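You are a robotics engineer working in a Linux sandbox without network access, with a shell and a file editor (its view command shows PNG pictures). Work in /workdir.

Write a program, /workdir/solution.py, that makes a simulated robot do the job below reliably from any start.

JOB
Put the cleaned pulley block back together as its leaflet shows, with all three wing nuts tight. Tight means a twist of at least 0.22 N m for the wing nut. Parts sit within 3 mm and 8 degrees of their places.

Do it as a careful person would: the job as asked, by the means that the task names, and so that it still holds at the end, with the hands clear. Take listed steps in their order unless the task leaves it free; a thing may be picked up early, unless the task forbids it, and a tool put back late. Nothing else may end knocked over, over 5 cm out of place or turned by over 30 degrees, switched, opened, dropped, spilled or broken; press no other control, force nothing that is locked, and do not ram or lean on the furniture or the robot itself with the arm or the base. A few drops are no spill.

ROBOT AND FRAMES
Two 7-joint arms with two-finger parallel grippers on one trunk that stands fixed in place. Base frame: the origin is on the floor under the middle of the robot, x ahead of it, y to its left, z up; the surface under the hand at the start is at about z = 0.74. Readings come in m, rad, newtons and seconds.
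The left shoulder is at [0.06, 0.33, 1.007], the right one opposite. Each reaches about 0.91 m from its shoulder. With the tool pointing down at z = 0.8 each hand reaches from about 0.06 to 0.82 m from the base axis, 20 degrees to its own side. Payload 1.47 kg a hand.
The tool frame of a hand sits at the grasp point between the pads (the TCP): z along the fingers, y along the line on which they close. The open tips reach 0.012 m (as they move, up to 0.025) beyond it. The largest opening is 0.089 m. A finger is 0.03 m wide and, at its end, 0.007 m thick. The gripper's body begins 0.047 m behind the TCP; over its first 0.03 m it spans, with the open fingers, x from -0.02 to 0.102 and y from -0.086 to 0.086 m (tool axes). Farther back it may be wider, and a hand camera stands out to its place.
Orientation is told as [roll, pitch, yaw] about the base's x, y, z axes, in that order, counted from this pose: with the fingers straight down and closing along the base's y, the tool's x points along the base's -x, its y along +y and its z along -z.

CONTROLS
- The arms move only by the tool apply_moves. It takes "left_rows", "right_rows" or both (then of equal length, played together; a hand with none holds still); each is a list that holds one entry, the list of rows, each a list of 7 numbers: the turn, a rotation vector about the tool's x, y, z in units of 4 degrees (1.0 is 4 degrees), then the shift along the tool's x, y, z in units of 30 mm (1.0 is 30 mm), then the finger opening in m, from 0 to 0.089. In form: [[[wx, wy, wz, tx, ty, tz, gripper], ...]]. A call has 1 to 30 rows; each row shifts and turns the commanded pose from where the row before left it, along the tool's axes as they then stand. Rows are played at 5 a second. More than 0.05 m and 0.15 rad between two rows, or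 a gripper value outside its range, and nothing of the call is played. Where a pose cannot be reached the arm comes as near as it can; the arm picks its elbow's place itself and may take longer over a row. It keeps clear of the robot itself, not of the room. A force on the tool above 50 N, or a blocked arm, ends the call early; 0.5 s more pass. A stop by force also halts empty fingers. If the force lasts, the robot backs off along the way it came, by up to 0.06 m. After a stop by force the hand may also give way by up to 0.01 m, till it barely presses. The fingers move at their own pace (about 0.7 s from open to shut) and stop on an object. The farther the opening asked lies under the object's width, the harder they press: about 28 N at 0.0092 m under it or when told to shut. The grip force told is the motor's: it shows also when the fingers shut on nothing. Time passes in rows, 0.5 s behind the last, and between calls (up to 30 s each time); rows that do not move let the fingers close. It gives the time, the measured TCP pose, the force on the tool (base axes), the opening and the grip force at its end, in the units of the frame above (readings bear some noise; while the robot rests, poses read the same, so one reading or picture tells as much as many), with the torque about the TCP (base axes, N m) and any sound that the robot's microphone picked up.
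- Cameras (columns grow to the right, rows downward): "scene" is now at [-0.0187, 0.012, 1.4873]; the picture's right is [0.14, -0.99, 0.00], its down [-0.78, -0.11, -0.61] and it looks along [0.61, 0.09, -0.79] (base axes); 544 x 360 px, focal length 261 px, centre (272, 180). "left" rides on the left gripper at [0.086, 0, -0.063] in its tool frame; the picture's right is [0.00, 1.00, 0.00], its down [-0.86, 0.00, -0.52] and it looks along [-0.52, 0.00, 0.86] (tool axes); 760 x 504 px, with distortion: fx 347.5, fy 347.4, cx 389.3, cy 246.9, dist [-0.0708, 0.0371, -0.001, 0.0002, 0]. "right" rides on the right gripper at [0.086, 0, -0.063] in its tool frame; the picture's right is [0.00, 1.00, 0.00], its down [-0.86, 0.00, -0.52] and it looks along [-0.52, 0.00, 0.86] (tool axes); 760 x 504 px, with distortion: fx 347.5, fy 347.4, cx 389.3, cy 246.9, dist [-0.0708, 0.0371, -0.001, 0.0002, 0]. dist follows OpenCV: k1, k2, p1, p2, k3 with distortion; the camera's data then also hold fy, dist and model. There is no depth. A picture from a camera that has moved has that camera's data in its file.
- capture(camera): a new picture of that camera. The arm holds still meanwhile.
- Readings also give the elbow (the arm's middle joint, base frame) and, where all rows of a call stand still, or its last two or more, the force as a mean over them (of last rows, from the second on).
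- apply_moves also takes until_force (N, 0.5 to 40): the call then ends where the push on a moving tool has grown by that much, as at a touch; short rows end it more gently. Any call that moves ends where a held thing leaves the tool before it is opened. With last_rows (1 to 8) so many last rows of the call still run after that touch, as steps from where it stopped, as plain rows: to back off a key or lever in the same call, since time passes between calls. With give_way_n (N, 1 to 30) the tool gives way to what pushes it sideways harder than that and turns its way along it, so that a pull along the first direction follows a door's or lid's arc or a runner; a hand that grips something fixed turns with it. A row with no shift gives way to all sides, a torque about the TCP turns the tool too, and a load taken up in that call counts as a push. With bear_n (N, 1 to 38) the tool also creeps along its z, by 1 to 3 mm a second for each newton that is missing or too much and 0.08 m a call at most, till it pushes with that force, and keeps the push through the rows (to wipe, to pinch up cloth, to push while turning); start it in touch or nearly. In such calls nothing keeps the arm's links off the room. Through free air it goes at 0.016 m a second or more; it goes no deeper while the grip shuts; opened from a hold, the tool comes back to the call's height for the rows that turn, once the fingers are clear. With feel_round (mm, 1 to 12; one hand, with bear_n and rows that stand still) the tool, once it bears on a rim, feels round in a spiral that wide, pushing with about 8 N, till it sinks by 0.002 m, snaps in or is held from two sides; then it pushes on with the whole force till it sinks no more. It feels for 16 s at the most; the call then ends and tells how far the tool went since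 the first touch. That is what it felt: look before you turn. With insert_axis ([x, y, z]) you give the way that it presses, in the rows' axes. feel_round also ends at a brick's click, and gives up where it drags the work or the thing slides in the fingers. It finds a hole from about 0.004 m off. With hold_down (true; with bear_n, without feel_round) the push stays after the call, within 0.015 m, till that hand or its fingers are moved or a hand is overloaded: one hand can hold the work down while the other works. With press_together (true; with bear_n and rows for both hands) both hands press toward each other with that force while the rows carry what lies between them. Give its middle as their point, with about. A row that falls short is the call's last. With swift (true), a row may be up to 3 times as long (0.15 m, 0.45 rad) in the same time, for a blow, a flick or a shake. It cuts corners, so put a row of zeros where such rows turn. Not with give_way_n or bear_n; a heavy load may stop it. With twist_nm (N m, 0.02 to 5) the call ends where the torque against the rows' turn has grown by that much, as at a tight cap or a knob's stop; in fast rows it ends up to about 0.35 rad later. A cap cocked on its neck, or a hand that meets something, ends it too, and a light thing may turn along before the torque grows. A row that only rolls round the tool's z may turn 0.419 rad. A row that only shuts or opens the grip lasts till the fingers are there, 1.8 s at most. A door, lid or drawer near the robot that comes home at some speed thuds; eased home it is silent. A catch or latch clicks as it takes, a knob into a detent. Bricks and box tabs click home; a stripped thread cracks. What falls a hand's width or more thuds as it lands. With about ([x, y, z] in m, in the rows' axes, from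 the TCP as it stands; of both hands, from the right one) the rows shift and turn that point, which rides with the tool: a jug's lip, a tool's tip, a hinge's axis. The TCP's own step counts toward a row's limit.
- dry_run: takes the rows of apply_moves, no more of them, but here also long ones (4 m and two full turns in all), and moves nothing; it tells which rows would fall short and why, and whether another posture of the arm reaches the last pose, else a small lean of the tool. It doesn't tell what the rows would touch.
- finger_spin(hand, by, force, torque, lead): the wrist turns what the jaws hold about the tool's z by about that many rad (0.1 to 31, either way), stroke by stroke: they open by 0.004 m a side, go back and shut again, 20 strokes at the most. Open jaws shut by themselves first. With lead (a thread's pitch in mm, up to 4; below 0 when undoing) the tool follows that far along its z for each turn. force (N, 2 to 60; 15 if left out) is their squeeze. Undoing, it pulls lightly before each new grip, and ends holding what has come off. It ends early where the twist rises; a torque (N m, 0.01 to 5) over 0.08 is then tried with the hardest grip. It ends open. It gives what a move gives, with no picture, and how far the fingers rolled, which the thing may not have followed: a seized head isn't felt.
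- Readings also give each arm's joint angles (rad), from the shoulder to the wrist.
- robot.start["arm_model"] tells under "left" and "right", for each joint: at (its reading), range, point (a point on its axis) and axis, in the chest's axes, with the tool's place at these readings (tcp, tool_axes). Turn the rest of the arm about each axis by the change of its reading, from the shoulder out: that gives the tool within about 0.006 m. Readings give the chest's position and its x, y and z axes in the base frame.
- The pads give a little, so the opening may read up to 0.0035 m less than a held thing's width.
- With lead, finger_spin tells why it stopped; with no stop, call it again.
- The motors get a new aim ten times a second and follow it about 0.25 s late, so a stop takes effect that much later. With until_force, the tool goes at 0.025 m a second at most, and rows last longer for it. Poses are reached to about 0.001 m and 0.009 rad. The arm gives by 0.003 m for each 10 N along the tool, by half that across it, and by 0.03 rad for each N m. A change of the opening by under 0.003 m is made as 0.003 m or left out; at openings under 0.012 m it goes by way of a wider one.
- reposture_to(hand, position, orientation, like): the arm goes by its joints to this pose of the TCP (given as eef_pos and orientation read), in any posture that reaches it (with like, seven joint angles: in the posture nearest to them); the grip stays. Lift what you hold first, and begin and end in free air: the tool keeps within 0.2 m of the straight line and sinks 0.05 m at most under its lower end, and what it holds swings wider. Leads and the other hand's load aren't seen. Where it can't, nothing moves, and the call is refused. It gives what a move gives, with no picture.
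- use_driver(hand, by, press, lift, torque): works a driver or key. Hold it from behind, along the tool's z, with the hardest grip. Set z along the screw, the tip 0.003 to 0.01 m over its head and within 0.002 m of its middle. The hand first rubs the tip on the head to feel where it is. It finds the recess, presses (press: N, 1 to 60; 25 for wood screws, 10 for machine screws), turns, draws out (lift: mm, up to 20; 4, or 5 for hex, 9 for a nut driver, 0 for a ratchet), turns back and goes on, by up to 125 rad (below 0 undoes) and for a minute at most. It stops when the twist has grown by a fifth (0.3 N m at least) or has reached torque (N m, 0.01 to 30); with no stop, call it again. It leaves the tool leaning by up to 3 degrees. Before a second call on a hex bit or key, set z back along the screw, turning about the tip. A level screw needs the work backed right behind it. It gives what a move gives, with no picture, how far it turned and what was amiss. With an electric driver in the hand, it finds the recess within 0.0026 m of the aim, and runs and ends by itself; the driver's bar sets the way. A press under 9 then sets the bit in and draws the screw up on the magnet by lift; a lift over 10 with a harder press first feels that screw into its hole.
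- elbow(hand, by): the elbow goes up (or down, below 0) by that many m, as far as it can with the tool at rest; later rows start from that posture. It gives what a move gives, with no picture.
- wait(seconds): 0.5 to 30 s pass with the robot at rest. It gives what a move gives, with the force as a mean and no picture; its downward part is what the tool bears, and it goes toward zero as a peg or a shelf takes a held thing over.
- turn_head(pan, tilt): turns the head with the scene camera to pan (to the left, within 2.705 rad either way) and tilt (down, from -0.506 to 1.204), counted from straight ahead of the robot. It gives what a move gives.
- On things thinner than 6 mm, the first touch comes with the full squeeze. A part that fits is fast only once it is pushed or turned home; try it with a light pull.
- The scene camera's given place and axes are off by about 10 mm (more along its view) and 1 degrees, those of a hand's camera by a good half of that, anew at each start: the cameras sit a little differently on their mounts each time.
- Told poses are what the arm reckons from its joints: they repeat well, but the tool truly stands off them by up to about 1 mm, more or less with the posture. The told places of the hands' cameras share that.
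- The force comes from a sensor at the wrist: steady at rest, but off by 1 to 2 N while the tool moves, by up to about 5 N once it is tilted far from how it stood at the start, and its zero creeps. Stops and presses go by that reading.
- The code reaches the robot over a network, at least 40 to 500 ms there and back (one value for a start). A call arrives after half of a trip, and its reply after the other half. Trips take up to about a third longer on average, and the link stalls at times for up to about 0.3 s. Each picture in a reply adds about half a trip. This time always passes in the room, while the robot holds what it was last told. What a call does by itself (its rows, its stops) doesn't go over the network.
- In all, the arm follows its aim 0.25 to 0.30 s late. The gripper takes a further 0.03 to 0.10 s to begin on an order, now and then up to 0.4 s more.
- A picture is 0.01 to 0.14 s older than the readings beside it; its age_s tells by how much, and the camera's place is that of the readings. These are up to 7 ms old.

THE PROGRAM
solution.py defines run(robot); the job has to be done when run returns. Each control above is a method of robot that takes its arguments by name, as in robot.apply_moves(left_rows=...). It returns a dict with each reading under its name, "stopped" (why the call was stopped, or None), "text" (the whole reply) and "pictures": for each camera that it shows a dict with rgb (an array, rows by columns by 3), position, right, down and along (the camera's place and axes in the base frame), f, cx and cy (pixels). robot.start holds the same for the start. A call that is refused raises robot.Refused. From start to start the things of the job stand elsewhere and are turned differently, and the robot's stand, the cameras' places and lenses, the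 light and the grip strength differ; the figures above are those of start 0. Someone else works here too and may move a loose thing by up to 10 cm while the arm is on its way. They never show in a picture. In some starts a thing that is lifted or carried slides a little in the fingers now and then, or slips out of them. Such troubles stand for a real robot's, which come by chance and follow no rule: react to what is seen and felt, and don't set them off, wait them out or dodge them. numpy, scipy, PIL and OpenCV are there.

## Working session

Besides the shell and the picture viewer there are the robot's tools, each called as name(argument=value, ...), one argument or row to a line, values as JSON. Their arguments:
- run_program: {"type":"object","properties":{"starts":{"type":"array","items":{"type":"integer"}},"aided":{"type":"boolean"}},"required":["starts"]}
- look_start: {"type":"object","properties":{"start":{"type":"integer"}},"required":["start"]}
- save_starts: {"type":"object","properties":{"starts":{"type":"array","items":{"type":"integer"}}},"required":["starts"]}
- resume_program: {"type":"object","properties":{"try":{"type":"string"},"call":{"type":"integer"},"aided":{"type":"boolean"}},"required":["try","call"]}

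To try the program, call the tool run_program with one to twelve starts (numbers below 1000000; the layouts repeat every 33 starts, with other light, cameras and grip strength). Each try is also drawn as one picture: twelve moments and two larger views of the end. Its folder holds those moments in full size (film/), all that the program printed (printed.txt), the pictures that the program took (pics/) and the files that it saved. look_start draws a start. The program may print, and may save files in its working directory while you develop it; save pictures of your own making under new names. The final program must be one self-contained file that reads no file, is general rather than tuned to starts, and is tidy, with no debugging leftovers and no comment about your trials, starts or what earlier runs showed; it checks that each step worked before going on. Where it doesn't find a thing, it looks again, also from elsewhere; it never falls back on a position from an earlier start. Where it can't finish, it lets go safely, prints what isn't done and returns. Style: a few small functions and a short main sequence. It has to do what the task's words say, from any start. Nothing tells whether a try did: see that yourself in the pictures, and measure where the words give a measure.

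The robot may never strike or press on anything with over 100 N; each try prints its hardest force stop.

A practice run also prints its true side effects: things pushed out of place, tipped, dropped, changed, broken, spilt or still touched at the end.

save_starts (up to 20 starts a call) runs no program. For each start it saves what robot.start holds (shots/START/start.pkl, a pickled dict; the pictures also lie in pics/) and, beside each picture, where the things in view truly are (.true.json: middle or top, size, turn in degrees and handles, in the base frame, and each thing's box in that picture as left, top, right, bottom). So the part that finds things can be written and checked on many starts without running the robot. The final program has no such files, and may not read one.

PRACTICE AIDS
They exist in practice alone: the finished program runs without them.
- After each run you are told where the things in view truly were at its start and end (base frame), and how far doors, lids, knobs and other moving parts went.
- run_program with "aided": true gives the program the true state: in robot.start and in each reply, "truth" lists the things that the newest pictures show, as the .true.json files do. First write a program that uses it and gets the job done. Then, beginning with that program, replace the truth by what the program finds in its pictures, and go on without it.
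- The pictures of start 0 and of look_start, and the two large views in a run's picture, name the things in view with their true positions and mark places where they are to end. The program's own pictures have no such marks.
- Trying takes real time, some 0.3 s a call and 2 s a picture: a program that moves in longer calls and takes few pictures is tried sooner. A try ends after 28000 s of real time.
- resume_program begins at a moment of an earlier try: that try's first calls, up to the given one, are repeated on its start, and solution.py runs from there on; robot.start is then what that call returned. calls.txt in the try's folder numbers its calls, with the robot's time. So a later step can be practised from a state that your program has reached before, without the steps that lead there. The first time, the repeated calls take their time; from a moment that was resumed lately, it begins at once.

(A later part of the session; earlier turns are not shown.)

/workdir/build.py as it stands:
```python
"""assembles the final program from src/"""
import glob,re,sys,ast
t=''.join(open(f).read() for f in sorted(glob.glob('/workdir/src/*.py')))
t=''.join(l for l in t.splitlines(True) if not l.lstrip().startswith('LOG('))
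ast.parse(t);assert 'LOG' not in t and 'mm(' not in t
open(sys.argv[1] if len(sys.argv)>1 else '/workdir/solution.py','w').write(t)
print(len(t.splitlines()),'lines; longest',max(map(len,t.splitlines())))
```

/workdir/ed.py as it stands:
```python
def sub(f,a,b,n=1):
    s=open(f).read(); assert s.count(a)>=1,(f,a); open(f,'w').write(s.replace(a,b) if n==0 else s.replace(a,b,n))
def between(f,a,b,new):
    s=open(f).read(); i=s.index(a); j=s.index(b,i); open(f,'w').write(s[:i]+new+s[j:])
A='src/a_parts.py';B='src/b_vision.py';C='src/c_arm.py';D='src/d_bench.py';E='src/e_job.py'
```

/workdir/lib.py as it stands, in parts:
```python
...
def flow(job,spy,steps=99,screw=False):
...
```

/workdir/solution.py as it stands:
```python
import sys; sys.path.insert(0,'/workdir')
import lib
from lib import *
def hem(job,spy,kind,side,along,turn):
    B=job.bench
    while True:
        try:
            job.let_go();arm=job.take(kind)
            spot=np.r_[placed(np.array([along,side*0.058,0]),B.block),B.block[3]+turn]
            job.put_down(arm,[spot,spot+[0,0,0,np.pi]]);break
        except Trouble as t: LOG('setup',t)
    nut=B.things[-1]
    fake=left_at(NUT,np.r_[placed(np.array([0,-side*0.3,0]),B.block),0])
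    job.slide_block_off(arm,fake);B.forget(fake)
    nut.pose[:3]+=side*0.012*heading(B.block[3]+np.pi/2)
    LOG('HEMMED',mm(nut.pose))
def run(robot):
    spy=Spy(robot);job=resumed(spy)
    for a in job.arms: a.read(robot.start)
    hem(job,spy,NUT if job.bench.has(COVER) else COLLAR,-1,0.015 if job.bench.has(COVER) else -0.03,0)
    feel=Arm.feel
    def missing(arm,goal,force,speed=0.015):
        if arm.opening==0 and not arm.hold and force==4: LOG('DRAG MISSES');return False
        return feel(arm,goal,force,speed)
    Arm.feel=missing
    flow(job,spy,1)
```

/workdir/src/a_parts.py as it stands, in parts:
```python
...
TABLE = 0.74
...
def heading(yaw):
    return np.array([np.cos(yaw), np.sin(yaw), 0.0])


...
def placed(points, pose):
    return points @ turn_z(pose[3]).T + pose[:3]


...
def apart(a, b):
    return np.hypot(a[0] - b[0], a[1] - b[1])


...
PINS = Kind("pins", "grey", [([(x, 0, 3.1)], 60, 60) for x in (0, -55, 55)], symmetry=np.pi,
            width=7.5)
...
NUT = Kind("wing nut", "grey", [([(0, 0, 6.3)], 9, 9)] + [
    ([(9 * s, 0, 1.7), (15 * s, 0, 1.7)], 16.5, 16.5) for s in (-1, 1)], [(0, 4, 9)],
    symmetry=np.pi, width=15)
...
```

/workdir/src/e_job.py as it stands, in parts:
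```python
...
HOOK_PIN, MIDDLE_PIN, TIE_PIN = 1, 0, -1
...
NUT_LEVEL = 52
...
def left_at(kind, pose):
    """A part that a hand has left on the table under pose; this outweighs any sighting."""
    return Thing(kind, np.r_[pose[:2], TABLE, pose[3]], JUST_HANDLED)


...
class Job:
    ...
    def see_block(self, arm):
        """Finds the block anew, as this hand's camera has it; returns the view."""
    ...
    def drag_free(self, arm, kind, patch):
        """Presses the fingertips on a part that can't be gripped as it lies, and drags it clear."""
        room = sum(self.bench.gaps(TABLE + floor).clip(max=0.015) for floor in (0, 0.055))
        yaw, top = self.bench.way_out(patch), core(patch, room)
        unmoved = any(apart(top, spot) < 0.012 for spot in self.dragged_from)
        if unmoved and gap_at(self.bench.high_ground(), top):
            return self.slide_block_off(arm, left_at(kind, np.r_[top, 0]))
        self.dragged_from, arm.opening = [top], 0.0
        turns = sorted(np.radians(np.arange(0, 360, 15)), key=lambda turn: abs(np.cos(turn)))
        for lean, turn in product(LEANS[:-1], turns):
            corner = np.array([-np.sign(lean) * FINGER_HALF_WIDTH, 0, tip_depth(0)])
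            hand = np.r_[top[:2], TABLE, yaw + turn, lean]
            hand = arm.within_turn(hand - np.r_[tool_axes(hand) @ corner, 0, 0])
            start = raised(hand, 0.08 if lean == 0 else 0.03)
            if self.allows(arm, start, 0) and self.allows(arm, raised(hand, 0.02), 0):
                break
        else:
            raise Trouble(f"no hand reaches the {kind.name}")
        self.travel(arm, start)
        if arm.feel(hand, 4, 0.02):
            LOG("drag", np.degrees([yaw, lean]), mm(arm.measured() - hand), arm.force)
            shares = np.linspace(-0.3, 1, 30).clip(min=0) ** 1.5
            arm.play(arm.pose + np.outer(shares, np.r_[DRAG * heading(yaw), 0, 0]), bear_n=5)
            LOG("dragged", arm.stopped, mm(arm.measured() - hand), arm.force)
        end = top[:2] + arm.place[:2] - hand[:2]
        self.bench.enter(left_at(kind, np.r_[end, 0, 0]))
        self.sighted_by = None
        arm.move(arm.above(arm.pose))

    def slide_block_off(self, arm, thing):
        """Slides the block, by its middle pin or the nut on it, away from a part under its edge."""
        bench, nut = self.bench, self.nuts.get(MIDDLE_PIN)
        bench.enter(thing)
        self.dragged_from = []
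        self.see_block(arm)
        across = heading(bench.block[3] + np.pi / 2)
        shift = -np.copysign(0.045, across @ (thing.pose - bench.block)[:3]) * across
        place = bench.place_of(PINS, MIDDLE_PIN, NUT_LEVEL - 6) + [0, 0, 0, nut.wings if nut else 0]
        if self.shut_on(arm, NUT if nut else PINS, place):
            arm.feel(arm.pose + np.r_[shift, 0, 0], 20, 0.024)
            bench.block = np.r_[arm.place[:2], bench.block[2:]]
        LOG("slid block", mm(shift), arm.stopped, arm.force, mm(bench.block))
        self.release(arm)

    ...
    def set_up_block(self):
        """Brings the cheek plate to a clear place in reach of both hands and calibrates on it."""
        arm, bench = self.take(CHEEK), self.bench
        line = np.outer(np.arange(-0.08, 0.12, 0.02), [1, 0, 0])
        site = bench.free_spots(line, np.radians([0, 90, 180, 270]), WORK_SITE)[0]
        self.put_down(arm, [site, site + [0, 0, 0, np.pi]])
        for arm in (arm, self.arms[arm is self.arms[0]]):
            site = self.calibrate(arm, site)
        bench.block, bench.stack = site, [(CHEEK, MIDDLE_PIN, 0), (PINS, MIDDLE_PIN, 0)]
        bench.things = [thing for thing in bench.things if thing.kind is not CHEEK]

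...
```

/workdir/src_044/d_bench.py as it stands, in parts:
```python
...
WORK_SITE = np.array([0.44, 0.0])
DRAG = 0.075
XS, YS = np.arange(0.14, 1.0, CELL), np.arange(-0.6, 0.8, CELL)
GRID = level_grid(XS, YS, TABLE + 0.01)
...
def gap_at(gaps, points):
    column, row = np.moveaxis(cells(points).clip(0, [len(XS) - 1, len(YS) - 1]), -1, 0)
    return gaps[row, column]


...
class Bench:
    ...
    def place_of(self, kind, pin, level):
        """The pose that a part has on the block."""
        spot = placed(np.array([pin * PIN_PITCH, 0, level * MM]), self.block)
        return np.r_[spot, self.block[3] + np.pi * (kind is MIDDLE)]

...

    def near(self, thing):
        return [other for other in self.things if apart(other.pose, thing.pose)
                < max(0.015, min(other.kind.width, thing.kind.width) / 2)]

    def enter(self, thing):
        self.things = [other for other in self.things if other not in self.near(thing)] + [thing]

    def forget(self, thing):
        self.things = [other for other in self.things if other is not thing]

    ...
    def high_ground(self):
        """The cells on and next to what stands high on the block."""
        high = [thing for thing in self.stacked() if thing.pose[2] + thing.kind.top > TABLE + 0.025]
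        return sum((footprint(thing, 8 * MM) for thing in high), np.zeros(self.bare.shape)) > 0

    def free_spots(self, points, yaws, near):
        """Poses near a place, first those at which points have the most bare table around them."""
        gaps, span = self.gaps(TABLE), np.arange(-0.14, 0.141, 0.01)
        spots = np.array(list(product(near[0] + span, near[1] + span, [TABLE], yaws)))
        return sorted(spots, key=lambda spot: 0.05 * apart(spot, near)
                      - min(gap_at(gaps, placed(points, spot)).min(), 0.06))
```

```bash
cd /workdir && for r in 052 053; do ./lg $r | grep -v -e locate -e "search.*None 0" -e twist -e stroke -e "] block" | cut -c1-150; echo; done
```

```text
[350] resumed /workdir/runs/047_start11/log.txt 350
[357] hover wing nut False right 0.0 180.0 0.9 [0. 0. 0. 0.]
[359] gripped 0.0153 [-0.25 -0.1  -0.48 -0.1   0.23]
[361] put down wing nut True [500.05  12.25 740.    90.78]
[368] gauge 0.0075 [-0.17  0.56 -0.23  0.14 -0.  ]
[369] slid block [45.   -0.34 -0.  ] None [-3.  -0.5  1.3] [482.55  -4.07 740.    89.56]
[371] HEMMED [512.05  12.16 740.    90.78]
[377] DRAG MISSES
[383] DRAG MISSES
[389] DRAG MISSES
[395] DRAG MISSES
[401] DRAG MISSES
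[407] DRAG MISSES
[413] DRAG MISSES
[419] DRAG MISSES
[420] TROUBLE can't get an upright hold of the wing nut
[425] DRAG MISSES
[431] DRAG MISSES
[437] DRAG MISSES
[443] DRAG MISSES
[452] DRAG MISSES
[458] DRAG MISSES
[464] DRAG MISSES
[470] DRAG MISSES
[471] TROUBLE can't get an upright hold of the wing nut
[476] DRAG MISSES
[482] DRAG MISSES
[488] DRAG MISSES
[494] DRAG MISSES
[503] DRAG MISSES
[509] DRAG MISSES
[515] DRAG MISSES
[521] DRAG MISSES
[522] TROUBLE can't get an upright hold of the wing nut
[527] DRAG MISSES
[533] DRAG MISSES
[539] DRAG MISSES
[545] DRAG MISSES
[554] DRAG MISSES
[560] DRAG MISSES
[566] DRAG MISSES
[572] DRAG MISSES
[573] TROUBLE can't get an upright hold of the wing nut
[578] DRAG MISSES
[584] DRAG MISSES
[590] DRAG MISSES
[596] DRAG MISSES
[605] DRAG MISSES
[611] DRAG MISSES
[617] DRAG MISSES
[623] DRAG MISSES
[624] TROUBLE can't get an upright hold of the wing nut
[629] DRAG MISSES
[635] DRAG MISSES
[641] DRAG MISSES
[647] DRAG MISSES
[656] DRAG MISSES
[662] DRAG MISSES
[668] DRAG MISSES
[674] DRAG MISSES
[675] TROUBLE can't get an upright hold of the wing nut
[680] DRAG MISSES
[686] DRAG MISSES
[692] DRAG MISSES
[698] DRAG MISSES
[707] DRAG MISSES
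[713] DRAG MISSES
[719] DRAG MISSES
[725] DRAG MISSES
[726] TROUBLE can't get an upright hold of the wing nut
[731] DRAG MISSES
[737] DRAG MISSES
[743] DRAG MISSES
[749] DRAG MISSES
[758] DRAG MISSES
[764] DRAG MISSES
[770] DRAG MISSES
[776] DRAG MISSES
[777] TROUBLE can't get an upright hold of the wing nut
[782] DRAG MISSES
[788] DRAG MISSES
[794] DRAG MISSES
[800] DRAG MISSES
[809] DRAG MISSES
[815] DRAG MISSES
[821] DRAG MISSES
[827] DRAG MISSES
[828] TROUBLE can't get an upright hold of the wing nut
[833] DRAG MISSES
[839] DRAG MISSES
[845] DRAG MISSES
[851] DRAG MISSES
[860] DRAG MISSES
[866] DRAG MISSES
[872] DRAG MISSES
[878] DRAG MISSES
[879] TROUBLE can't get an upright hold of the wing nut
[884] DRAG MISSES
[890] DRAG MISSES
[896] DRAG MISSES
[902] DRAG MISSES
[911] DRAG MISSES
[917] DRAG MISSES
[923] DRAG MISSES
[929] DRAG MISSES
[930] TROUBLE can't get an upright hold of the wing nut
[935] DRAG MISSES
[941] DRAG MISSES
[947] DRAG MISSES
[953] DRAG MISSES
[962] DRAG MISSES
[968] DRAG MISSES
[974] DRAG MISSES
[980] DRAG MISSES
[981] TROUBLE can't get an upright hold of the wing nut

[187] resumed /workdir/runs/047_start11/log.txt 187
[194] hover collar False left 0.0 195.0 1.0 [0. 0. 0. 0.]
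[196] gripped 0.019 [-0.14  0.94 -0.63 -0.1   0.  ]
[198] put down collar True [499.27 -34.42 739.8  -89.61]
[205] gauge 0.0075 [-0.36  0.63 -0.03 -0.05  0.11]
[206] slid block [45.    0.18 -0.  ] None [-3.1  0.3  1.1] [485.46  -3.75 740.    90.23]
[208] HEMMED [511.27 -34.37 740.   -89.61]
[235] rummage collar [511.27 -34.37 740.  ] (np.int64(240), array([526., -34., 750.]))
[237] rummage collar [526. -34. 750.] (np.int64(268), array([524., -34., 750.]))
[239] rummage collar [524. -34. 750.] (np.int64(276), array([524., -34., 750.]))
[240] DRAG MISSES
[257] rummage collar [528.07 -37.87 740.  ] (np.int64(284), array([524., -34., 750.]))
[259] rummage collar [524. -34. 750.] (np.int64(268), array([524., -34., 750.]))
[261] rummage collar [524. -34. 750.] (np.int64(272), array([524., -34., 750.]))
[262] DRAG MISSES
[268] DRAG MISSES
[285] rummage collar [530.16 -37.77 740.  ] (np.int64(268), array([524., -34., 750.]))
[287] rummage collar [524. -34. 750.] (np.int64(268), array([524., -34., 750.]))
[289] rummage collar [524. -34. 750.] (np.int64(268), array([524., -34., 750.]))
[290] DRAG MISSES
[307] rummage collar [529.75 -40.37 740.  ] (np.int64(276), array([524., -34., 750.]))
[309] rummage collar [524. -34. 750.] (np.int64(268), array([524., -34., 750.]))
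[311] rummage collar [524. -34. 750.] (np.int64(268), array([524., -34., 750.]))
[312] DRAG MISSES
[318] DRAG MISSES
[335] rummage collar [530.55 -38.15 740.  ] (np.int64(264), array([524., -34., 750.]))
[337] rummage collar [524. -34. 750.] (np.int64(220), array([526., -34., 750.]))
[339] rummage collar [526. -34. 750.] (np.int64(224), array([526., -34., 750.]))
[340] DRAG MISSES
[360] rummage collar [529.45 -37.65 740.  ] (np.int64(272), array([524., -34., 750.]))
[362] rummage collar [524. -34. 750.] (np.int64(276), array([524., -34., 750.]))
[364] rummage collar [524. -34. 750.] (np.int64(268), array([524., -34., 750.]))
[365] DRAG MISSES
[371] DRAG MISSES
[377] DRAG MISSES
[383] DRAG MISSES
[389] DRAG MISSES
[406] rummage collar [528.14 -37.86 740.  ] (np.int64(276), array([524., -34., 750.]))
[408] rummage collar [524. -34. 750.] (np.int64(268), array([524., -34., 750.]))
[410] rummage collar [524. -34. 750.] (np.int64(268), array([524., -34., 750.]))
[411] DRAG MISSES
[417] DRAG MISSES
[426] DRAG MISSES
[427] TROUBLE can't get an upright hold of the collar
[432] DRAG MISSES
[438] DRAG MISSES
[455] rummage collar [527.63 -37.88 740.  ] (np.int64(276), array([524., -34., 750.]))
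[457] rummage collar [524. -34. 750.] (np.int64(268), array([524., -34., 750.]))
[459] rummage collar [524. -34. 750.] (np.int64(268), array([524., -34., 750.]))
[460] DRAG MISSES
[477] rummage collar [530.23 -37.87 740.  ] (np.int64(268), array([524., -34., 750.]))
[479] rummage collar [524. -34. 750.] (np.int64(268), array([524., -34., 750.]))
[481] rummage collar [524. -34. 750.] (np.int64(268), array([524., -34., 750.]))
[482] DRAG MISSES
[499] rummage collar [529.93 -37.46 740.  ] (np.int64(284), array([524., -34., 750.]))
[501] rummage collar [524. -34. 750.] (np.int64(272), array([524., -34., 750.]))
[503] rummage collar [524. -34. 750.] (np.int64(264), array([524., -34., 750.]))
[504] DRAG MISSES
[524] rummage collar [529.93 -37.87 740.  ] (np.int64(272), array([524., -34., 750.]))
[526] rummage collar [524. -34. 750.] (np.int64(260), array([524., -32., 750.]))
[528] rummage collar [524. -32. 750.] (np.int64(268), array([524., -34., 750.]))
[529] DRAG MISSES
[535] DRAG MISSES
[552] rummage collar [528.03 -38.17 740.  ] (np.int64(272), array([524., -34., 750.]))
[554] rummage collar [524. -34. 750.] (np.int64(256), array([526., -34., 750.]))
[556] rummage collar [526. -34. 750.] (np.int64(260), array([526., -34., 750.]))
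[557] DRAG MISSES
[563] DRAG MISSES
[569] DRAG MISSES
[575] DRAG MISSES
[592] rummage collar [528.03 -37.78 740.  ] (np.int64(264), array([524., -34., 750.]))
[594] rummage collar [524. -34. 750.] (np.int64(272), array([524., -32., 750.]))
[596] rummage collar [524. -32. 750.] (np.int64(268), array([524., -34., 750.]))
[597] DRAG MISSES
[614] rummage collar [530.34 -38.07 740.  ] (np.int64(264), array([524., -34., 750.]))
[616] rummage collar [524. -34. 750.] (np.int64(264), array([524., -34., 750.]))
[618] rummage collar [524. -34. 750.] (np.int64(272), array([524., -34., 750.]))
[619] DRAG MISSES
[628] DRAG MISSES
[645] rummage collar [529.14 -37.97 740.  ] (np.int64(268), array([524., -34., 750.]))
[647] rummage collar [524. -34. 750.] (np.int64(276), array([524., -34., 750.]))
[649] rummage collar [524. -34. 750.] (np.int64(268), array([524., -34., 750.]))
[650] DRAG MISSES
[667] rummage collar [529.64 -37.67 740.  ] (np.int64(268), array([524., -34., 750.]))
[669] rummage collar [524. -34. 750.] (np.int64(224), array([526., -34., 750.]))
[671] rummage collar [526. -34. 750.] (np.int64(248), array([526., -34., 750.]))
[672] DRAG MISSES
[678] DRAG MISSES
[679] TROUBLE can't get an upright hold of the collar
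[684] DRAG MISSES
[701] rummage collar [530.15 -37.97 740.  ] (np.int64(264), array([524., -34., 750.]))
[703] rummage collar [524. -34. 750.] (np.int64(276), array([524., -34., 750.]))
[705] rummage collar [524. -34. 750.] (np.int64(264), array([524., -34., 750.]))
[706] DRAG MISSES
[723] rummage collar [530.25 -37.77 740.  ] (np.int64(268), array([524., -34., 750.]))
[725] rummage collar [524. -34. 750.] (np.int64(240), array([526., -34., 750.]))
[727] rummage collar [526. -34. 750.] (np.int64(260), array([524., -34., 750.]))
[728] DRAG MISSES
[745] rummage collar [530.14 -37.87 740.  ] (np.int64(272), array([524., -34., 750.]))
[747] rummage collar [524. -34. 750.] (np.int64(276), array([524., -34., 750.]))
[749] rummage collar [524. -34. 750.] (np.int64(264), array([524., -34., 750.]))
[750] DRAG MISSES
[760] search collar [529.94 -38.27 740.  ] [523.58 -33.4  740.     0.  ] 1
[763] DRAG MISSES
[769] DRAG MISSES
[786] rummage collar [528.05 -37.87 740.  ] (np.int64(272), array([524., -34., 750.]))
[788] rummage collar [524. -34. 750.] (np.int64(272), array([524., -34., 750.]))
[790] rummage collar [524. -34. 750.] (np.int64(264), array([524., -34., 750.]))
[791] DRAG MISSES
[797] DRAG MISSES
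[803] DRAG MISSES
[809] DRAG MISSES
[815] DRAG MISSES
[821] DRAG MISSES
[822] TROUBLE can't get an upright hold of the collar
[841] rummage collar [530.14 -38.37 740.  ] (np.int64(268), array([524., -34., 750.]))
[843] rummage collar [524. -34. 750.] (np.int64(276), array([524., -34., 750.]))
[845] rummage collar [524. -34. 750.] (np.int64(276), array([524., -34., 750.]))
[846] DRAG MISSES
[863] rummage collar [530.24 -37.87 740.  ] (np.int64(268), array([524., -34., 750.]))
[865] rummage collar [524. -34. 750.] (np.int64(268), array([524., -34., 750.]))
[867] rummage collar [524. -34. 750.] (np.int64(268), array([524., -34., 750.]))
[868] DRAG MISSES
[874] DRAG MISSES
[891] rummage collar [527.94 -37.97 740.  ] (np.int64(268), array([524., -34., 750.]))
[893] rummage collar [524. -34. 750.] (np.int64(260), array([524., -32., 750.]))
[895] rummage collar [524. -32. 750.] (np.int64(276), array([524., -34., 750.]))
[896] DRAG MISSES
[902] DRAG MISSES
[908] DRAG MISSES
[914] DRAG MISSES
[923] DRAG MISSES
[940] rummage collar [530.25 -38.28 740.  ] (np.int64(268), array([524., -34., 750.]))
[942] rummage collar [524. -34. 750.] (np.int64(264), array([524., -34., 750.]))
[944] rummage collar [524. -34. 750.] (np.int64(264), array([524., -34., 750.]))
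[945] DRAG MISSES
[962] rummage collar [527.54 -38.08 740.  ] (np.int64(276), array([524., -34., 750.]))
[964] rummage collar [524. -34. 750.] (np.int64(272), array([524., -34., 750.]))
[966] rummage collar [524. -34. 750.] (np.int64(276), array([524., -34., 750.]))
[967] DRAG MISSES
[973] DRAG MISSES
[979] DRAG MISSES
[985] DRAG MISSES
[986] TROUBLE can't get an upright hold of the collar
[1002] rummage collar [530.04 -38.58 740.  ] (np.int64(264), array([524., -34., 750.]))
[1004] rummage collar [524. -34. 750.] (np.int64(276), array([524., -34., 750.]))
[1006] rummage collar [524. -34. 750.] (np.int64(268), array([524., -34., 750.]))
[1007] DRAG MISSES
[1016] DRAG MISSES
[1022] DRAG MISSES
[1028] DRAG MISSES
[1034] DRAG MISSES
[1040] DRAG MISSES
[1057] rummage collar [529.83 -37.99 740.  ] (np.int64(272), array([524., -34., 750.]))
[1059] rummage collar [524. -34. 750.] (np.int64(268), array([524., -34., 750.]))
[1061] rummage collar [524. -34. 750.] (np.int64(268), array([524., -34., 750.]))
[1062] DRAG MISSES
[1071] DRAG MISSES
[1088] rummage collar [528.03 -37.69 740.  ] (np.int64(276), array([524., -34., 750.]))
[1090] rummage collar [524. -34. 750.] (np.int64(268), array([524., -34., 750.]))
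[1092] rummage collar [524. -34. 750.] (np.int64(268), array([524., -34., 750.]))
[1093] DRAG MISSES
[1099] DRAG MISSES
[1106] search collar [529.83 -37.79 740.  ] [523.52 -33.46 740.     0.  ] 1
[1126] rummage collar [523.52 -33.46 740.  ] (np.int64(268), array([524., -34., 750.]))
[1128] rummage collar [524. -34. 750.] (np.int64(268), array([524., -34., 750.]))
[1130] rummage collar [524. -34. 750.] (np.int64(268), array([524., -34., 750.]))
[1131] DRAG MISSES
[1140] DRAG MISSES
[1141] TROUBLE can't get an upright hold of the collar
[1146] DRAG MISSES
[1152] DRAG MISSES
[1169] rummage collar [527.73 -38.09 740.  ] (np.int64(268), array([524., -34., 750.]))
[1171] rummage collar [524. -34. 750.] (np.int64(276), array([524., -34., 750.]))
[1173] rummage collar [524. -34. 750.] (np.int64(264), array([524., -34., 750.]))
[1174] DRAG MISSES
[1180] DRAG MISSES
[1197] rummage collar [529.23 -37.79 740.  ] (np.int64(276), array([524., -34., 750.]))
[1199] rummage collar [524. -34. 750.] (np.int64(268), array([524., -34., 750.]))
[1201] rummage collar [524. -34. 750.] (np.int64(268), array([524., -34., 750.]))
[1202] DRAG MISSES
[1219] rummage collar [530.23 -37.68 740.  ] (np.int64(264), array([524., -34., 750.]))
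[1221] rummage collar [524. -34. 750.] (np.int64(264), array([524., -34., 750.]))
[1223] rummage collar [524. -34. 750.] (np.int64(272), array([524., -34., 750.]))
[1224] DRAG MISSES
[1233] DRAG MISSES
[1239] DRAG MISSES
[1256] rummage collar [529.93 -37.98 740.  ] (np.int64(268), array([524., -34., 750.]))
[1258] rummage collar [524. -34. 750.] (np.int64(268), array([524., -34., 750.]))
[1260] rummage collar [524. -34. 750.] (np.int64(268), array([524., -34., 750.]))
[1261] DRAG MISSES
[1267] DRAG MISSES
[1284] rummage collar [527.43 -37.98 740.  ] (np.int64(264), array([524., -34., 750.]))
[1286] rummage collar [524. -34. 750.] (np.int64(260), array([524., -34., 750.]))
[1288] rummage collar [524. -34. 750.] (np.int64(260), array([524., -34., 750.]))
[1289] DRAG MISSES
[1306] rummage collar [530.03 -38.28 740.  ] (np.int64(272), array([524., -34., 750.]))
[1308] rummage collar [524. -34. 750.] (np.int64(248), array([526., -34., 750.]))
[1310] rummage collar [526. -34. 750.] (np.int64(260), array([524., -34., 750.]))
[1311] DRAG MISSES
[1317] DRAG MISSES
[1334] rummage collar [527.93 -38.88 740.  ] (np.int64(268), array([524., -34., 750.]))
[1336] rummage collar [524. -34. 750.] (np.int64(224), array([526., -34., 750.]))
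[1338] rummage collar [526. -34. 750.] (np.int64(256), array([526., -34., 750.]))
[1339] DRAG MISSES
[1359] rummage collar [530.03 -37.78 740.  ] (np.int64(268), array([524., -34., 750.]))
[1361] rummage collar [524. -34. 750.] (np.int64(268), array([524., -34., 750.]))
[1363] rummage collar [524. -34. 750.] (np.int64(268), array([524., -34., 750.]))
[1364] DRAG MISSES
[1370] DRAG MISSES
[1371] TROUBLE can't get an upright hold of the collar
[1376] DRAG MISSES
[1382] DRAG MISSES
[1388] DRAG MISSES
[1405] rummage collar [530.33 -38.28 740.  ] (np.int64(276), array([524., -34., 750.]))
[1407] rummage collar [524. -34. 750.] (np.int64(272), array([524., -34., 750.]))
[1409] rummage collar [524. -34. 750.] (np.int64(268), array([524., -34., 750.]))
[1410] DRAG MISSES
[1416] DRAG MISSES
[1425] DRAG MISSES
[1442] rummage collar [529.83 -38.08 740.  ] (np.int64(280), array([524., -34., 750.]))
[1444] rummage collar [524. -34. 750.] (np.int64(268), array([524., -34., 750.]))
[1446] rummage collar [524. -34. 750.] (np.int64(268), array([524., -34., 750.]))
[1447] DRAG MISSES
[1464] rummage collar [530.03 -37.88 740.  ] (np.int64(272), array([524., -34., 750.]))
[1466] rummage collar [524. -34. 750.] (np.int64(264), array([524., -34., 750.]))
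[1468] rummage collar [524. -34. 750.] (np.int64(268), array([524., -34., 750.]))
[1469] DRAG MISSES
[1475] DRAG MISSES
[1481] DRAG MISSES
[1498] rummage collar [530.53 -38.48 740.  ] (np.int64(268), array([524., -34., 750.]))
[1500] rummage collar [524. -34. 750.] (np.int64(268), array([524., -34., 750.]))
[1502] rummage collar [524. -34. 750.] (np.int64(268), array([524., -34., 750.]))
[1503] DRAG MISSES
[1520] rummage collar [530.23 -37.48 740.  ] (np.int64(264), array([524., -34., 750.]))
[1522] rummage collar [524. -34. 750.] (np.int64(272), array([524., -34., 750.]))
[1524] rummage collar [524. -34. 750.] (np.int64(272), array([524., -34., 750.]))
[1525] DRAG MISSES
[1534] DRAG MISSES
[1535] TROUBLE can't get an upright hold of the collar
[1551] rummage collar [529.73 -38.18 740.  ] (np.int64(268), array([524., -34., 750.]))
[1553] rummage collar [524. -34. 750.] (np.int64(240), array([526., -34., 750.]))
[1555] rummage collar [526. -34. 750.] (np.int64(276), array([524., -34., 750.]))
[1556] DRAG MISSES
[1562] DRAG MISSES
[1568] DRAG MISSES
[1574] DRAG MISSES
[1591] rummage collar [530.33 -37.58 740.  ] (np.int64(264), array([524., -34., 750.]))
[1593] rummage collar [524. -34. 750.] (np.int64(268), array([524., -34., 750.]))
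[1595] rummage collar [524. -34. 750.] (np.int64(260), array([524., -34., 750.]))
[1596] DRAG MISSES
[1602] DRAG MISSES
[1619] rummage collar [527.83 -37.78 740.  ] (np.int64(272), array([524., -34., 750.]))
[1621] rummage collar [524. -34. 750.] (np.int64(240), array([526., -34., 750.]))
[1623] rummage collar [526. -34. 750.] (np.int64(268), array([524., -34., 750.]))
[1624] DRAG MISSES
[1644] rummage collar [530.03 -38.48 740.  ] (np.int64(264), array([524., -34., 750.]))
[1646] rummage collar [524. -34. 750.] (np.int64(268), array([524., -34., 750.]))
[1648] rummage collar [524. -34. 750.] (np.int64(268), array([524., -34., 750.]))
[1649] DRAG MISSES
[1655] DRAG MISSES
[1672] rummage collar [527.63 -38.38 740.  ] (np.int64(268), array([524., -34., 750.]))
[1674] rummage collar [524. -34. 750.] (np.int64(260), array([524., -34., 750.]))
[1676] rummage collar [524. -34. 750.] (np.int64(272), array([524., -34., 750.]))
[1677] DRAG MISSES
[1683] DRAG MISSES
[1700] rummage collar [529.93 -37.58 740.  ] (np.int64(264), array([524., -34., 750.]))
[1702] rummage collar [524. -34. 750.] (np.int64(268), array([524., -34., 750.]))
[1704] rummage collar [524. -34. 750.] (np.int64(272), array([524., -34., 750.]))
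[1705] DRAG MISSES
[1711] DRAG MISSES
[1728] rummage collar [530.03 -38.68 740.  ] (np.int64(268), array([524., -34., 750.]))
[1730] rummage collar [524. -34. 750.] (np.int64(276), array([524., -34., 750.]))
[1732] rummage collar [524. -34. 750.] (np.int64(268), array([524., -34., 750.]))
[1733] DRAG MISSES
[1753] rummage collar [529.73 -38.28 740.  ] (np.int64(264), array([524., -34., 750.]))
[1755] rummage collar [524. -34. 750.] (np.int64(268), array([524., -34., 750.]))
[1757] rummage collar [524. -34. 750.] (np.int64(268), array([524., -34., 750.]))
[1758] DRAG MISSES
[1764] DRAG MISSES
[1765] TROUBLE can't get an upright hold of the collar
[1781] rummage collar [530.03 -38.48 740.  ] (np.int64(268), array([524., -34., 750.]))
[1783] rummage collar [524. -34. 750.] (np.int64(264), array([524., -34., 750.]))
[1785] rummage collar [524. -34. 750.] (np.int64(248), array([526., -34., 750.]))
[1786] DRAG MISSES
[1803] rummage collar [530.23 -37.68 740.  ] (np.int64(268), array([524., -34., 750.]))
[1805] rummage collar [524. -34. 750.] (np.int64(268), array([524., -34., 750.]))
[1807] rummage collar [524. -34. 750.] (np.int64(268), array([524., -34., 750.]))
[1808] DRAG MISSES
[1814] DRAG MISSES
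[1831] rummage collar [529.93 -37.78 740.  ] (np.int64(268), array([524., -34., 750.]))
[1833] rummage collar [524. -34. 750.] (np.int64(268), array([524., -34., 750.]))
[1835] rummage collar [524. -34. 750.] (np.int64(268), array([524., -34., 750.]))
[1836] DRAG MISSES
[1853] rummage collar [528.23 -38.08 740.  ] (np.int64(272), array([524., -34., 750.]))
[1855] rummage collar [524. -34. 750.] (np.int64(264), array([524., -34., 750.]))
[1857] rummage collar [524. -34. 750.] (np.int64(248), array([526., -34., 750.]))
[1858] DRAG MISSES
[1867] DRAG MISSES
[1884] rummage collar [527.83 -38.58 740.  ] (np.int64(268), array([524., -34., 750.]))
[1886] rummage collar [524. -34. 750.] (np.int64(272), array([524., -34., 750.]))
[1888] rummage collar [524. -34. 750.] (np.int64(276), array([524., -34., 750.]))
[1889] DRAG MISSES
[1895] DRAG MISSES
[1901] DRAG MISSES
[1907] DRAG MISSES
[1913] DRAG MISSES
[1919] DRAG MISSES
[1925] DRAG MISSES
[1926] TROUBLE can't get an upright hold of the collar
[1945] rummage collar [530.13 -37.88 740.  ] (np.int64(272), array([524., -34., 750.]))
[1947] rummage collar [524. -34. 750.] (np.int64(264), array([524., -34., 750.]))
[1949] rummage collar [524. -34. 750.] (np.int64(268), array([524., -34., 750.]))
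[1950] DRAG MISSES
[1956] DRAG MISSES
[1973] rummage collar [529.63 -37.88 740.  ] (np.int64(264), array([524., -34., 750.]))
[1975] rummage collar [524. -34. 750.] (np.int64(272), array([524., -34., 750.]))
[1977] rummage collar [524. -34. 750.] (np.int64(272), array([524., -34., 750.]))
[1978] DRAG MISSES
[1995] rummage collar [529.93 -37.58 740.  ] (np.int64(276), array([524., -34., 750.]))
[1997] rummage collar [524. -34. 750.] (np.int64(248), array([526., -34., 750.]))
[1999] rummage collar [526. -34. 750.] (np.int64(268), array([524., -34., 750.]))
[2000] DRAG MISSES
[2006] DRAG MISSES
[2023] rummage collar [530.33 -38.08 740.  ] (np.int64(276), array([524., -34., 750.]))
[2025] rummage collar [524. -34. 750.] (np.int64(264), array([524., -34., 750.]))
[2027] rummage collar [524. -34. 750.] (np.int64(264), array([524., -34., 750.]))
[2028] DRAG MISSES
[2034] DRAG MISSES
[2054] rummage collar [527.83 -38.68 740.  ] (np.int64(268), array([524., -34., 750.]))
[2056] rummage collar [524. -34. 750.] (np.int64(272), array([524., -34., 750.]))
[2058] rummage collar [524. -34. 750.] (np.int64(272), array([524., -34., 750.]))
[2059] DRAG MISSES
[2076] rummage collar [529.53 -37.88 740.  ] (np.int64(272), array([524., -34., 750.]))
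[2078] rummage collar [524. -34. 750.] (np.int64(268), array([524., -34., 750.]))
[2080] rummage collar [524. -34. 750.] (np.int64(268), array([524., -34., 750.]))
[2081] DRAG MISSES
[2087] DRAG MISSES
[2093] DRAG MISSES
[2099] DRAG MISSES
[2116] rummage collar [529.93 -38.58 740.  ] (np.int64(276), array([524., -34., 750.]))
[2118] rummage collar [524. -34. 750.] (np.int64(264), array([524., -34., 750.]))
[2120] rummage collar [524. -34. 750.] (np.int64(264), array([524., -34., 750.]))
[2121] DRAG MISSES
[2127] DRAG MISSES
[2147] rummage collar [530.43 -37.68 740.  ] (np.int64(276), array([524., -34., 750.]))
[2149] rummage collar [524. -34. 750.] (np.int64(284), array([524., -34., 750.]))
[2151] rummage collar [524. -34. 750.] (np.int64(276), array([524., -34., 750.]))
[2152] DRAG MISSES
[2158] DRAG MISSES
[2159] TROUBLE can't get an upright hold of the collar
[2175] rummage collar [530.43 -37.98 740.  ] (np.int64(268), array([524., -34., 750.]))
[2177] rummage collar [524. -34. 750.] (np.int64(268), array([524., -34., 750.]))
[2179] rummage collar [524. -34. 750.] (np.int64(268), array([524., -34., 750.]))
[2180] DRAG MISSES
[2186] DRAG MISSES
[2203] rummage collar [527.43 -38.18 740.  ] (np.int64(276), array([524., -34., 750.]))
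[2205] rummage collar [524. -34. 750.] (np.int64(276), array([524., -34., 750.]))
[2207] rummage collar [524. -34. 750.] (np.int64(268), array([524., -34., 750.]))
[2208] DRAG MISSES
[2214] DRAG MISSES
[2223] DRAG MISSES
[2240] rummage collar [530.54 -38.28 740.  ] (np.int64(264), array([524., -34., 750.]))
[2242] rummage collar [524. -34. 750.] (np.int64(264), array([524., -34., 750.]))
[2244] rummage collar [524. -34. 750.] (np.int64(264), array([524., -34., 750.]))
[2245] DRAG MISSES
[2262] rummage collar [530.14 -38.08 740.  ] (np.int64(268), array([524., -34., 750.]))
[2264] rummage collar [524. -34. 750.] (np.int64(276), array([524., -34., 750.]))
[2266] rummage collar [524. -34. 750.] (np.int64(276), array([524., -34., 750.]))
[2267] DRAG MISSES
[2273] DRAG MISSES
[2279] DRAG MISSES
[2285] DRAG MISSES
[2302] rummage collar [527.24 -37.88 740.  ] (np.int64(268), array([524., -34., 750.]))
[2304] rummage collar [524. -34. 750.] (np.int64(244), array([526., -34., 750.]))
[2306] rummage collar [526. -34. 750.] (np.int64(260), array([524., -34., 750.]))
[2307] DRAG MISSES
[2327] rummage collar [529.94 -38.18 740.  ] (np.int64(264), array([524., -34., 750.]))
[2329] rummage collar [524. -34. 750.] (np.int64(268), array([524., -34., 750.]))
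[2331] rummage collar [524. -34. 750.] (np.int64(264), array([524., -34., 750.]))
[2332] DRAG MISSES
[2338] DRAG MISSES
[2344] DRAG MISSES
[2345] TROUBLE can't get an upright hold of the collar
[2350] DRAG MISSES
[2356] DRAG MISSES
[2362] DRAG MISSES
[2368] DRAG MISSES
[2385] rummage collar [527.33 -38.18 740.  ] (np.int64(276), array([524., -34., 750.]))
[2387] rummage collar [524. -34. 750.] (np.int64(268), array([524., -34., 750.]))
[2389] rummage collar [524. -34. 750.] (np.int64(268), array([524., -34., 750.]))
[2390] DRAG MISSES
[2410] rummage collar [530.03 -38.18 740.  ] (np.int64(268), array([524., -34., 750.]))
[2412] rummage collar [524. -34. 750.] (np.int64(244), array([526., -34., 750.]))
[2414] rummage collar [526. -34. 750.] (np.int64(244), array([526., -34., 750.]))
[2415] DRAG MISSES
[2421] DRAG MISSES
[2438] rummage collar [527.33 -38.28 740.  ] (np.int64(268), array([524., -34., 750.]))
[2440] rummage collar [524. -34. 750.] (np.int64(268), array([524., -34., 750.]))
[2442] rummage collar [524. -34. 750.] (np.int64(276), array([524., -34., 750.]))
[2443] DRAG MISSES
[2460] rummage collar [527.73 -38.38 740.  ] (np.int64(268), array([524., -34., 750.]))
[2462] rummage collar [524. -34. 750.] (np.int64(272), array([524., -34., 750.]))
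[2464] rummage collar [524. -34. 750.] (np.int64(268), array([524., -34., 750.]))
[2465] DRAG MISSES
[2471] DRAG MISSES
[2477] DRAG MISSES
[2494] rummage collar [528.33 -38.08 740.  ] (np.int64(276), array([524., -34., 750.]))
[2496] rummage collar [524. -34. 750.] (np.int64(272), array([524., -34., 750.]))
[2498] rummage collar [524. -34. 750.] (np.int64(276), array([524., -34., 750.]))
[2499] DRAG MISSES
[2519] rummage collar [529.94 -37.78 740.  ] (np.int64(268), array([524., -34., 750.]))
[2521] rummage collar [524. -34. 750.] (np.int64(268), array([524., -34., 750.]))
[2523] rummage collar [524. -34. 750.] (np.int64(276), array([524., -34., 750.]))
[2524] DRAG MISSES
[2541] rummage collar [530.04 -37.78 740.  ] (np.int64(272), array([524., -34., 750.]))
[2543] rummage collar [524. -34. 750.] (np.int64(268), array([524., -34., 750.]))
[2545] rummage collar [524. -34. 750.] (np.int64(268), array([524., -34., 750.]))
[2546] DRAG MISSES
[2563] rummage collar [530.34 -37.38 740.  ] (np.int64(276), array([524., -34., 750.]))
[2565] rummage collar [524. -34. 750.] (np.int64(276), array([524., -34., 750.]))
[2567] rummage collar [524. -34. 750.] (np.int64(276), array([524., -34., 750.]))
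[2568] DRAG MISSES
[2574] DRAG MISSES
[2575] TROUBLE can't get an upright hold of the collar
```

```bash
cd /workdir && python - <<'E'
from ed import *
sub(D,'''DRAG = 0.075
''','''BLOCK_LINE = np.outer(np.arange(-0.08, 0.12, 0.02), [1, 0, 0])
DRAG = 0.075
''')
sub(D,'''    def near(self, thing):''','''    def way_off(self, spot):
        """The shift that takes the block away from a spot beside it over free table, or None."""
        if self.stack and apart(spot, self.block) < 0.1:
            across = heading(self.block[3] + np.pi / 2)
            across *= np.copysign(1, across @ (self.block[:3] - spot))
            gaps, flank = self.gaps(TABLE), placed(BLOCK_LINE, self.block) + 0.032 * across
            shifts = np.outer([0.045, 0.03, 0.015], across)
            return next((shift for shift in shifts if gap_at(gaps, flank + shift).all()), None)

    def near(self, thing):''')
sub(E,'''        line = np.outer(np.arange(-0.08, 0.12, 0.02), [1, 0, 0])
        site = bench.free_spots(line,''','''        site = bench.free_spots(BLOCK_LINE,''')
sub(E,'''        if unmoved and gap_at(self.bench.high_ground(), top):
            return self.slide_block_off(arm, left_at(kind, np.r_[top, 0]))
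''','''        if unmoved and (shift := self.bench.way_off(top)) is not None:
            self.bench.enter(left_at(kind, np.r_[top, 0]))
            return self.slide_block(arm, shift)
''')
between(E,'''    def slide_block_off''','''        place = bench.place_of(PINS, MIDDLE_PIN, NUT_LEVEL - 6)''','''    def slide_block(self, arm, shift):
        """Slides the block, by its middle pin or the nut on it, away from a part under its edge."""
        bench, nut, self.dragged_from = self.bench, self.nuts.get(MIDDLE_PIN), []
        self.see_block(arm)
''')
sub('solution.py','''    fake=left_at(NUT,np.r_[placed(np.array([0,-side*0.3,0]),B.block),0])
    job.slide_block_off(arm,fake);B.forget(fake)
''','''    job.slide_block(arm,side*0.045*heading(B.block[3]+np.pi/2))
''')
sub('solution.py','''    flow(job,spy,1)''','''    lib.TRIES=2
    flow(job,spy,1)''')
E
echo ok
```

```text
ok
```

resume_program(
  try="047_start11",
  call=350,
)

```text
start 11: the program ran to its end; ended at 1015 s after 57 calls; force stops 0; side effects: none; picture: runs/054_start11/film.png
truly, at the start (base frame, m): red pinned cheek plate middle [0.621, 0.411, 0.77], turned -85.0 degrees; grooved sheave middle [0.707, 0.537, 0.748], turned 68.0 degrees; brass bush middle [0.754, 0.374, 0.749], turned -109.0 degrees; tall black spacer middle [0.617, 0.532, 0.749], turned 105.0 degrees; short silver collar middle [0.649, 0.106, 0.746], turned 60.0 degrees; grooved sheave middle [0.498, 0.475, 0.748], turned -66.0 degrees; brass bush middle [0.697, 0.401, 0.749], turned -155.0 degrees; tall black spacer middle [0.649, 0.184, 0.749], turned -98.0 degrees; short silver collar middle [0.569, 0.104, 0.746], turned -63.0 degrees; yellow hook middle [0.461, 0.371, 0.748], turned -155.0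 degrees; grey middle plate middle [0.641, -0.117, 0.756], turned -76.0 degrees; red cover plate middle [0.725, -0.082, 0.756], turned -76.0 degrees; wide washer middle [0.739, 0.243, 0.756], turned -107.0 degrees; wide washer middle [0.707, 0.138, 0.756], turned -107.0 degrees; wing nut middle [0.542, -0.01, 0.749], turned -123.0 degrees; wing nut middle [0.498, 0.142, 0.749], turned 146.0 degrees
truly, at the end (base frame, m): red pinned cheek plate middle [0.44, -0.002, 0.77], turned 86.0 degrees; grooved sheave middle [0.44, -0.002, 0.753], turned -42.0 degrees; tall black spacer middle [0.436, -0.057, 0.776], turned -4.0 degrees; short silver collar middle [0.443, 0.053, 0.78], turned -19.0 degrees; grooved sheave middle [0.44, -0.002, 0.775], turned -175.0 degrees; tall black spacer middle [0.436, -0.057, 0.754], turned -179.0 degrees; short silver collar middle [0.443, 0.053, 0.751], turned -133.0 degrees; yellow hook middle [0.446, 0.086, 0.764], turned -94.0 degrees; grey middle plate middle [0.438, -0.034, 0.765], turned -94.0 degrees; red cover plate middle [0.439, -0.002, 0.788], turned -94.0 degrees; wide washer middle [0.436, -0.057, 0.791], turned 162.0 degrees; wide washer middle [0.439, -0.002, 0.792], turned 177.0 degrees; wide washer middle [0.443, 0.053, 0.792], turned 176.0 degrees; wing nut middle [0.443, 0.053, 0.808], turned -126.0 degrees; wing nut middle [0.498, 0.142, 0.749], turned 146.0 degrees; rusty size fourteen socket middle [0.565, -0.4, 0.753], turned -90.0 degrees
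done 17
```

resume_program(
  try="047_start11",
  call=187,
)

```text
start 11: the program ran to its end; ended at 604 s after 56 calls; force stops 0; side effects: none; picture: runs/055_start11/film.png
truly, at the start (base frame, m): red pinned cheek plate middle [0.621, 0.411, 0.77], turned -85.0 degrees; grooved sheave middle [0.707, 0.537, 0.748], turned 68.0 degrees; brass bush middle [0.754, 0.374, 0.749], turned -109.0 degrees; tall black spacer middle [0.617, 0.532, 0.749], turned 105.0 degrees; short silver collar middle [0.649, 0.106, 0.746], turned 60.0 degrees; grooved sheave middle [0.498, 0.475, 0.748], turned -66.0 degrees; brass bush middle [0.697, 0.401, 0.749], turned -155.0 degrees; tall black spacer middle [0.649, 0.184, 0.749], turned -98.0 degrees; short silver collar middle [0.569, 0.104, 0.746], turned -63.0 degrees; yellow hook middle [0.461, 0.371, 0.748], turned -155.0 degrees; grey middle plate middle [0.641, -0.117, 0.756], turned -76.0 degrees; red cover plate middle [0.725, -0.082, 0.756], turned -76.0 degrees; wide washer middle [0.739, 0.243, 0.756], turned -107.0 degrees; wide washer middle [0.707, 0.138, 0.756], turned -107.0 degrees; wing nut middle [0.542, -0.01, 0.749], turned -123.0 degrees; wing nut middle [0.498, 0.142, 0.749], turned 146.0 degrees
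truly, at the end (base frame, m): red pinned cheek plate middle [0.44, -0.007, 0.77], turned 91.0 degrees; short silver collar middle [0.439, 0.048, 0.78], turned 16.0 degrees; grooved sheave middle [0.498, 0.475, 0.748], turned -66.0 degrees; yellow hook middle [0.439, 0.081, 0.764], turned -89.0 degrees; grey middle plate middle [0.441, -0.039, 0.765], turned -89.0 degrees; red cover plate middle [0.725, -0.082, 0.756], turned -76.0 degrees; wing nut middle [0.542, -0.01, 0.749], turned -123.0 degrees; wing nut middle [0.498, 0.142, 0.749], turned 146.0 degrees; rusty size fourteen socket middle [0.565, -0.4, 0.753], turned -90.0 degrees; rusty size twenty-four socket middle [0.565, -0.335, 0.758], turned -90.0 degrees; rusty size twenty-two socket middle [0.63, -0.4, 0.756], turned -90.0 degrees; rusty size seventeen socket middle [0.565, -0.27, 0.754], turned -90.0 degrees; white rack base middle [0.62, -0.55, 0.792], turned -90.0 degrees; rusty size twelve socket middle [0.63, -0.335, 0.752], turned -90.0 degrees; rusty size nineteen socket middle [0.63, -0.27, 0.755], turned -90.0 degrees; long grey tube middle [0.71, -0.42, 0.762], turned -90.0 degrees
done 9
```

```bash
cd /workdir && for r in 054 055; do ./lg $r | grep -v -e locate -e "search.*None 0" -e twist -e stroke -e "] block" -e rummage | cut -c1-130 | head -20; echo; done
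```

```text
[350] resumed /workdir/runs/047_start11/log.txt 350
[357] hover wing nut False right 0.0 180.0 0.92 [0. 0. 0. 0.]
[359] gripped 0.0153 [-0.05 -0.02 -0.57  0.05 -0.17]
[361] put down wing nut True [499.25  12.29 739.8   90.68]
[368] gauge 0.0075 [-0.37 -0.4  -0.22  0.06  0.23]
[369] slid block [45.    0.62 -0.  ] None [-3.4  0.1  1.6] [482.45  -2.55 740.    90.56]
[371] HEMMED [511.25  12.41 740.    90.68]
[377] DRAG MISSES
[387] gauge 0.0075 [-0.16 -0.33  0.13 -0.07  0.11]
[388] slid block [-44.99  -1.01   0.  ] None [ 4.1  0.6 -0.5] [440.35  -3.74 740.    91.4 ]
[396] hover wing nut False left 0.0 180.0 0.88 [ 0.  -0.6  0.   0. ]
[398] gripped 0.0153 [ 0.52  0.29 -0.21 -0.03  0.  ]
[401] seat wing nut 4.5 True [-0.18 -0.01  7.2   0.21 -0.11] [ 0.1 -0.4  0.1]
[402] started None [443.95  52.06 825.19  53.97  -0.11] [-0.4  0.3  2.6] [ 0.05 -0.01  0.02]
[406] STATE nut t 1010.1

[187] resumed /workdir/runs/047_start11/log.txt 187
[194] hover collar False left 0.0 195.0 1.0 [0. 0. 0. 0.]
[196] gripped 0.019 [ 0.23  0.09 -0.44  0.01  0.11]
[198] put down collar True [500.33 -34.96 739.8  -89.9 ]
[205] gauge 0.0075 [0.17 0.18 0.25 0.01 0.  ]
[206] slid block [45.    0.03 -0.  ] None [-1.7 -1.8  0.5] [485.48  -5.25 740.    90.17]
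[208] HEMMED [512.33 -34.92 740.   -89.9 ]
[214] DRAG MISSES
[224] gauge 0.0075 [ 0.26  0.42 -0.54 -0.04  0.11]
[225] slid block [-44.97  -1.7    0.  ] None [ 3.  -0.3  0. ] [440.88  -6.56 740.    92.26]
[233] hover collar False right 0.0 135.0 1.0 [0. 0. 0. 0.]
[235] gripped 0.019 [-0.41 -0.1  -0.23  0.01 -0.11]
[238] seat collar 4.5 True [ 0.16  0.18  1.8   0.06 -0.17] [0.4 0.3 1.7]
[242] on collar 0.86 [0. 0. 0. 0.]
[242] STATE collar t 598.3
```

```bash
cd /workdir && python build.py && cp solution.py final_056.py && cp -r src src_056 && wc -l solution.py && awk 'length>100' solution.py | wc -l && grep -n -E "LOG|open\(|import lib|pickle|truth" solution.py; python -m pyflakes solution.py 2>&1 | head; python -c "import solution" && diff final_043.py solution.py | grep -c '^[<>]'
```

```text
1460 lines; longest 100
1460 solution.py
0
python3.13: No module named pyflakes
81
```

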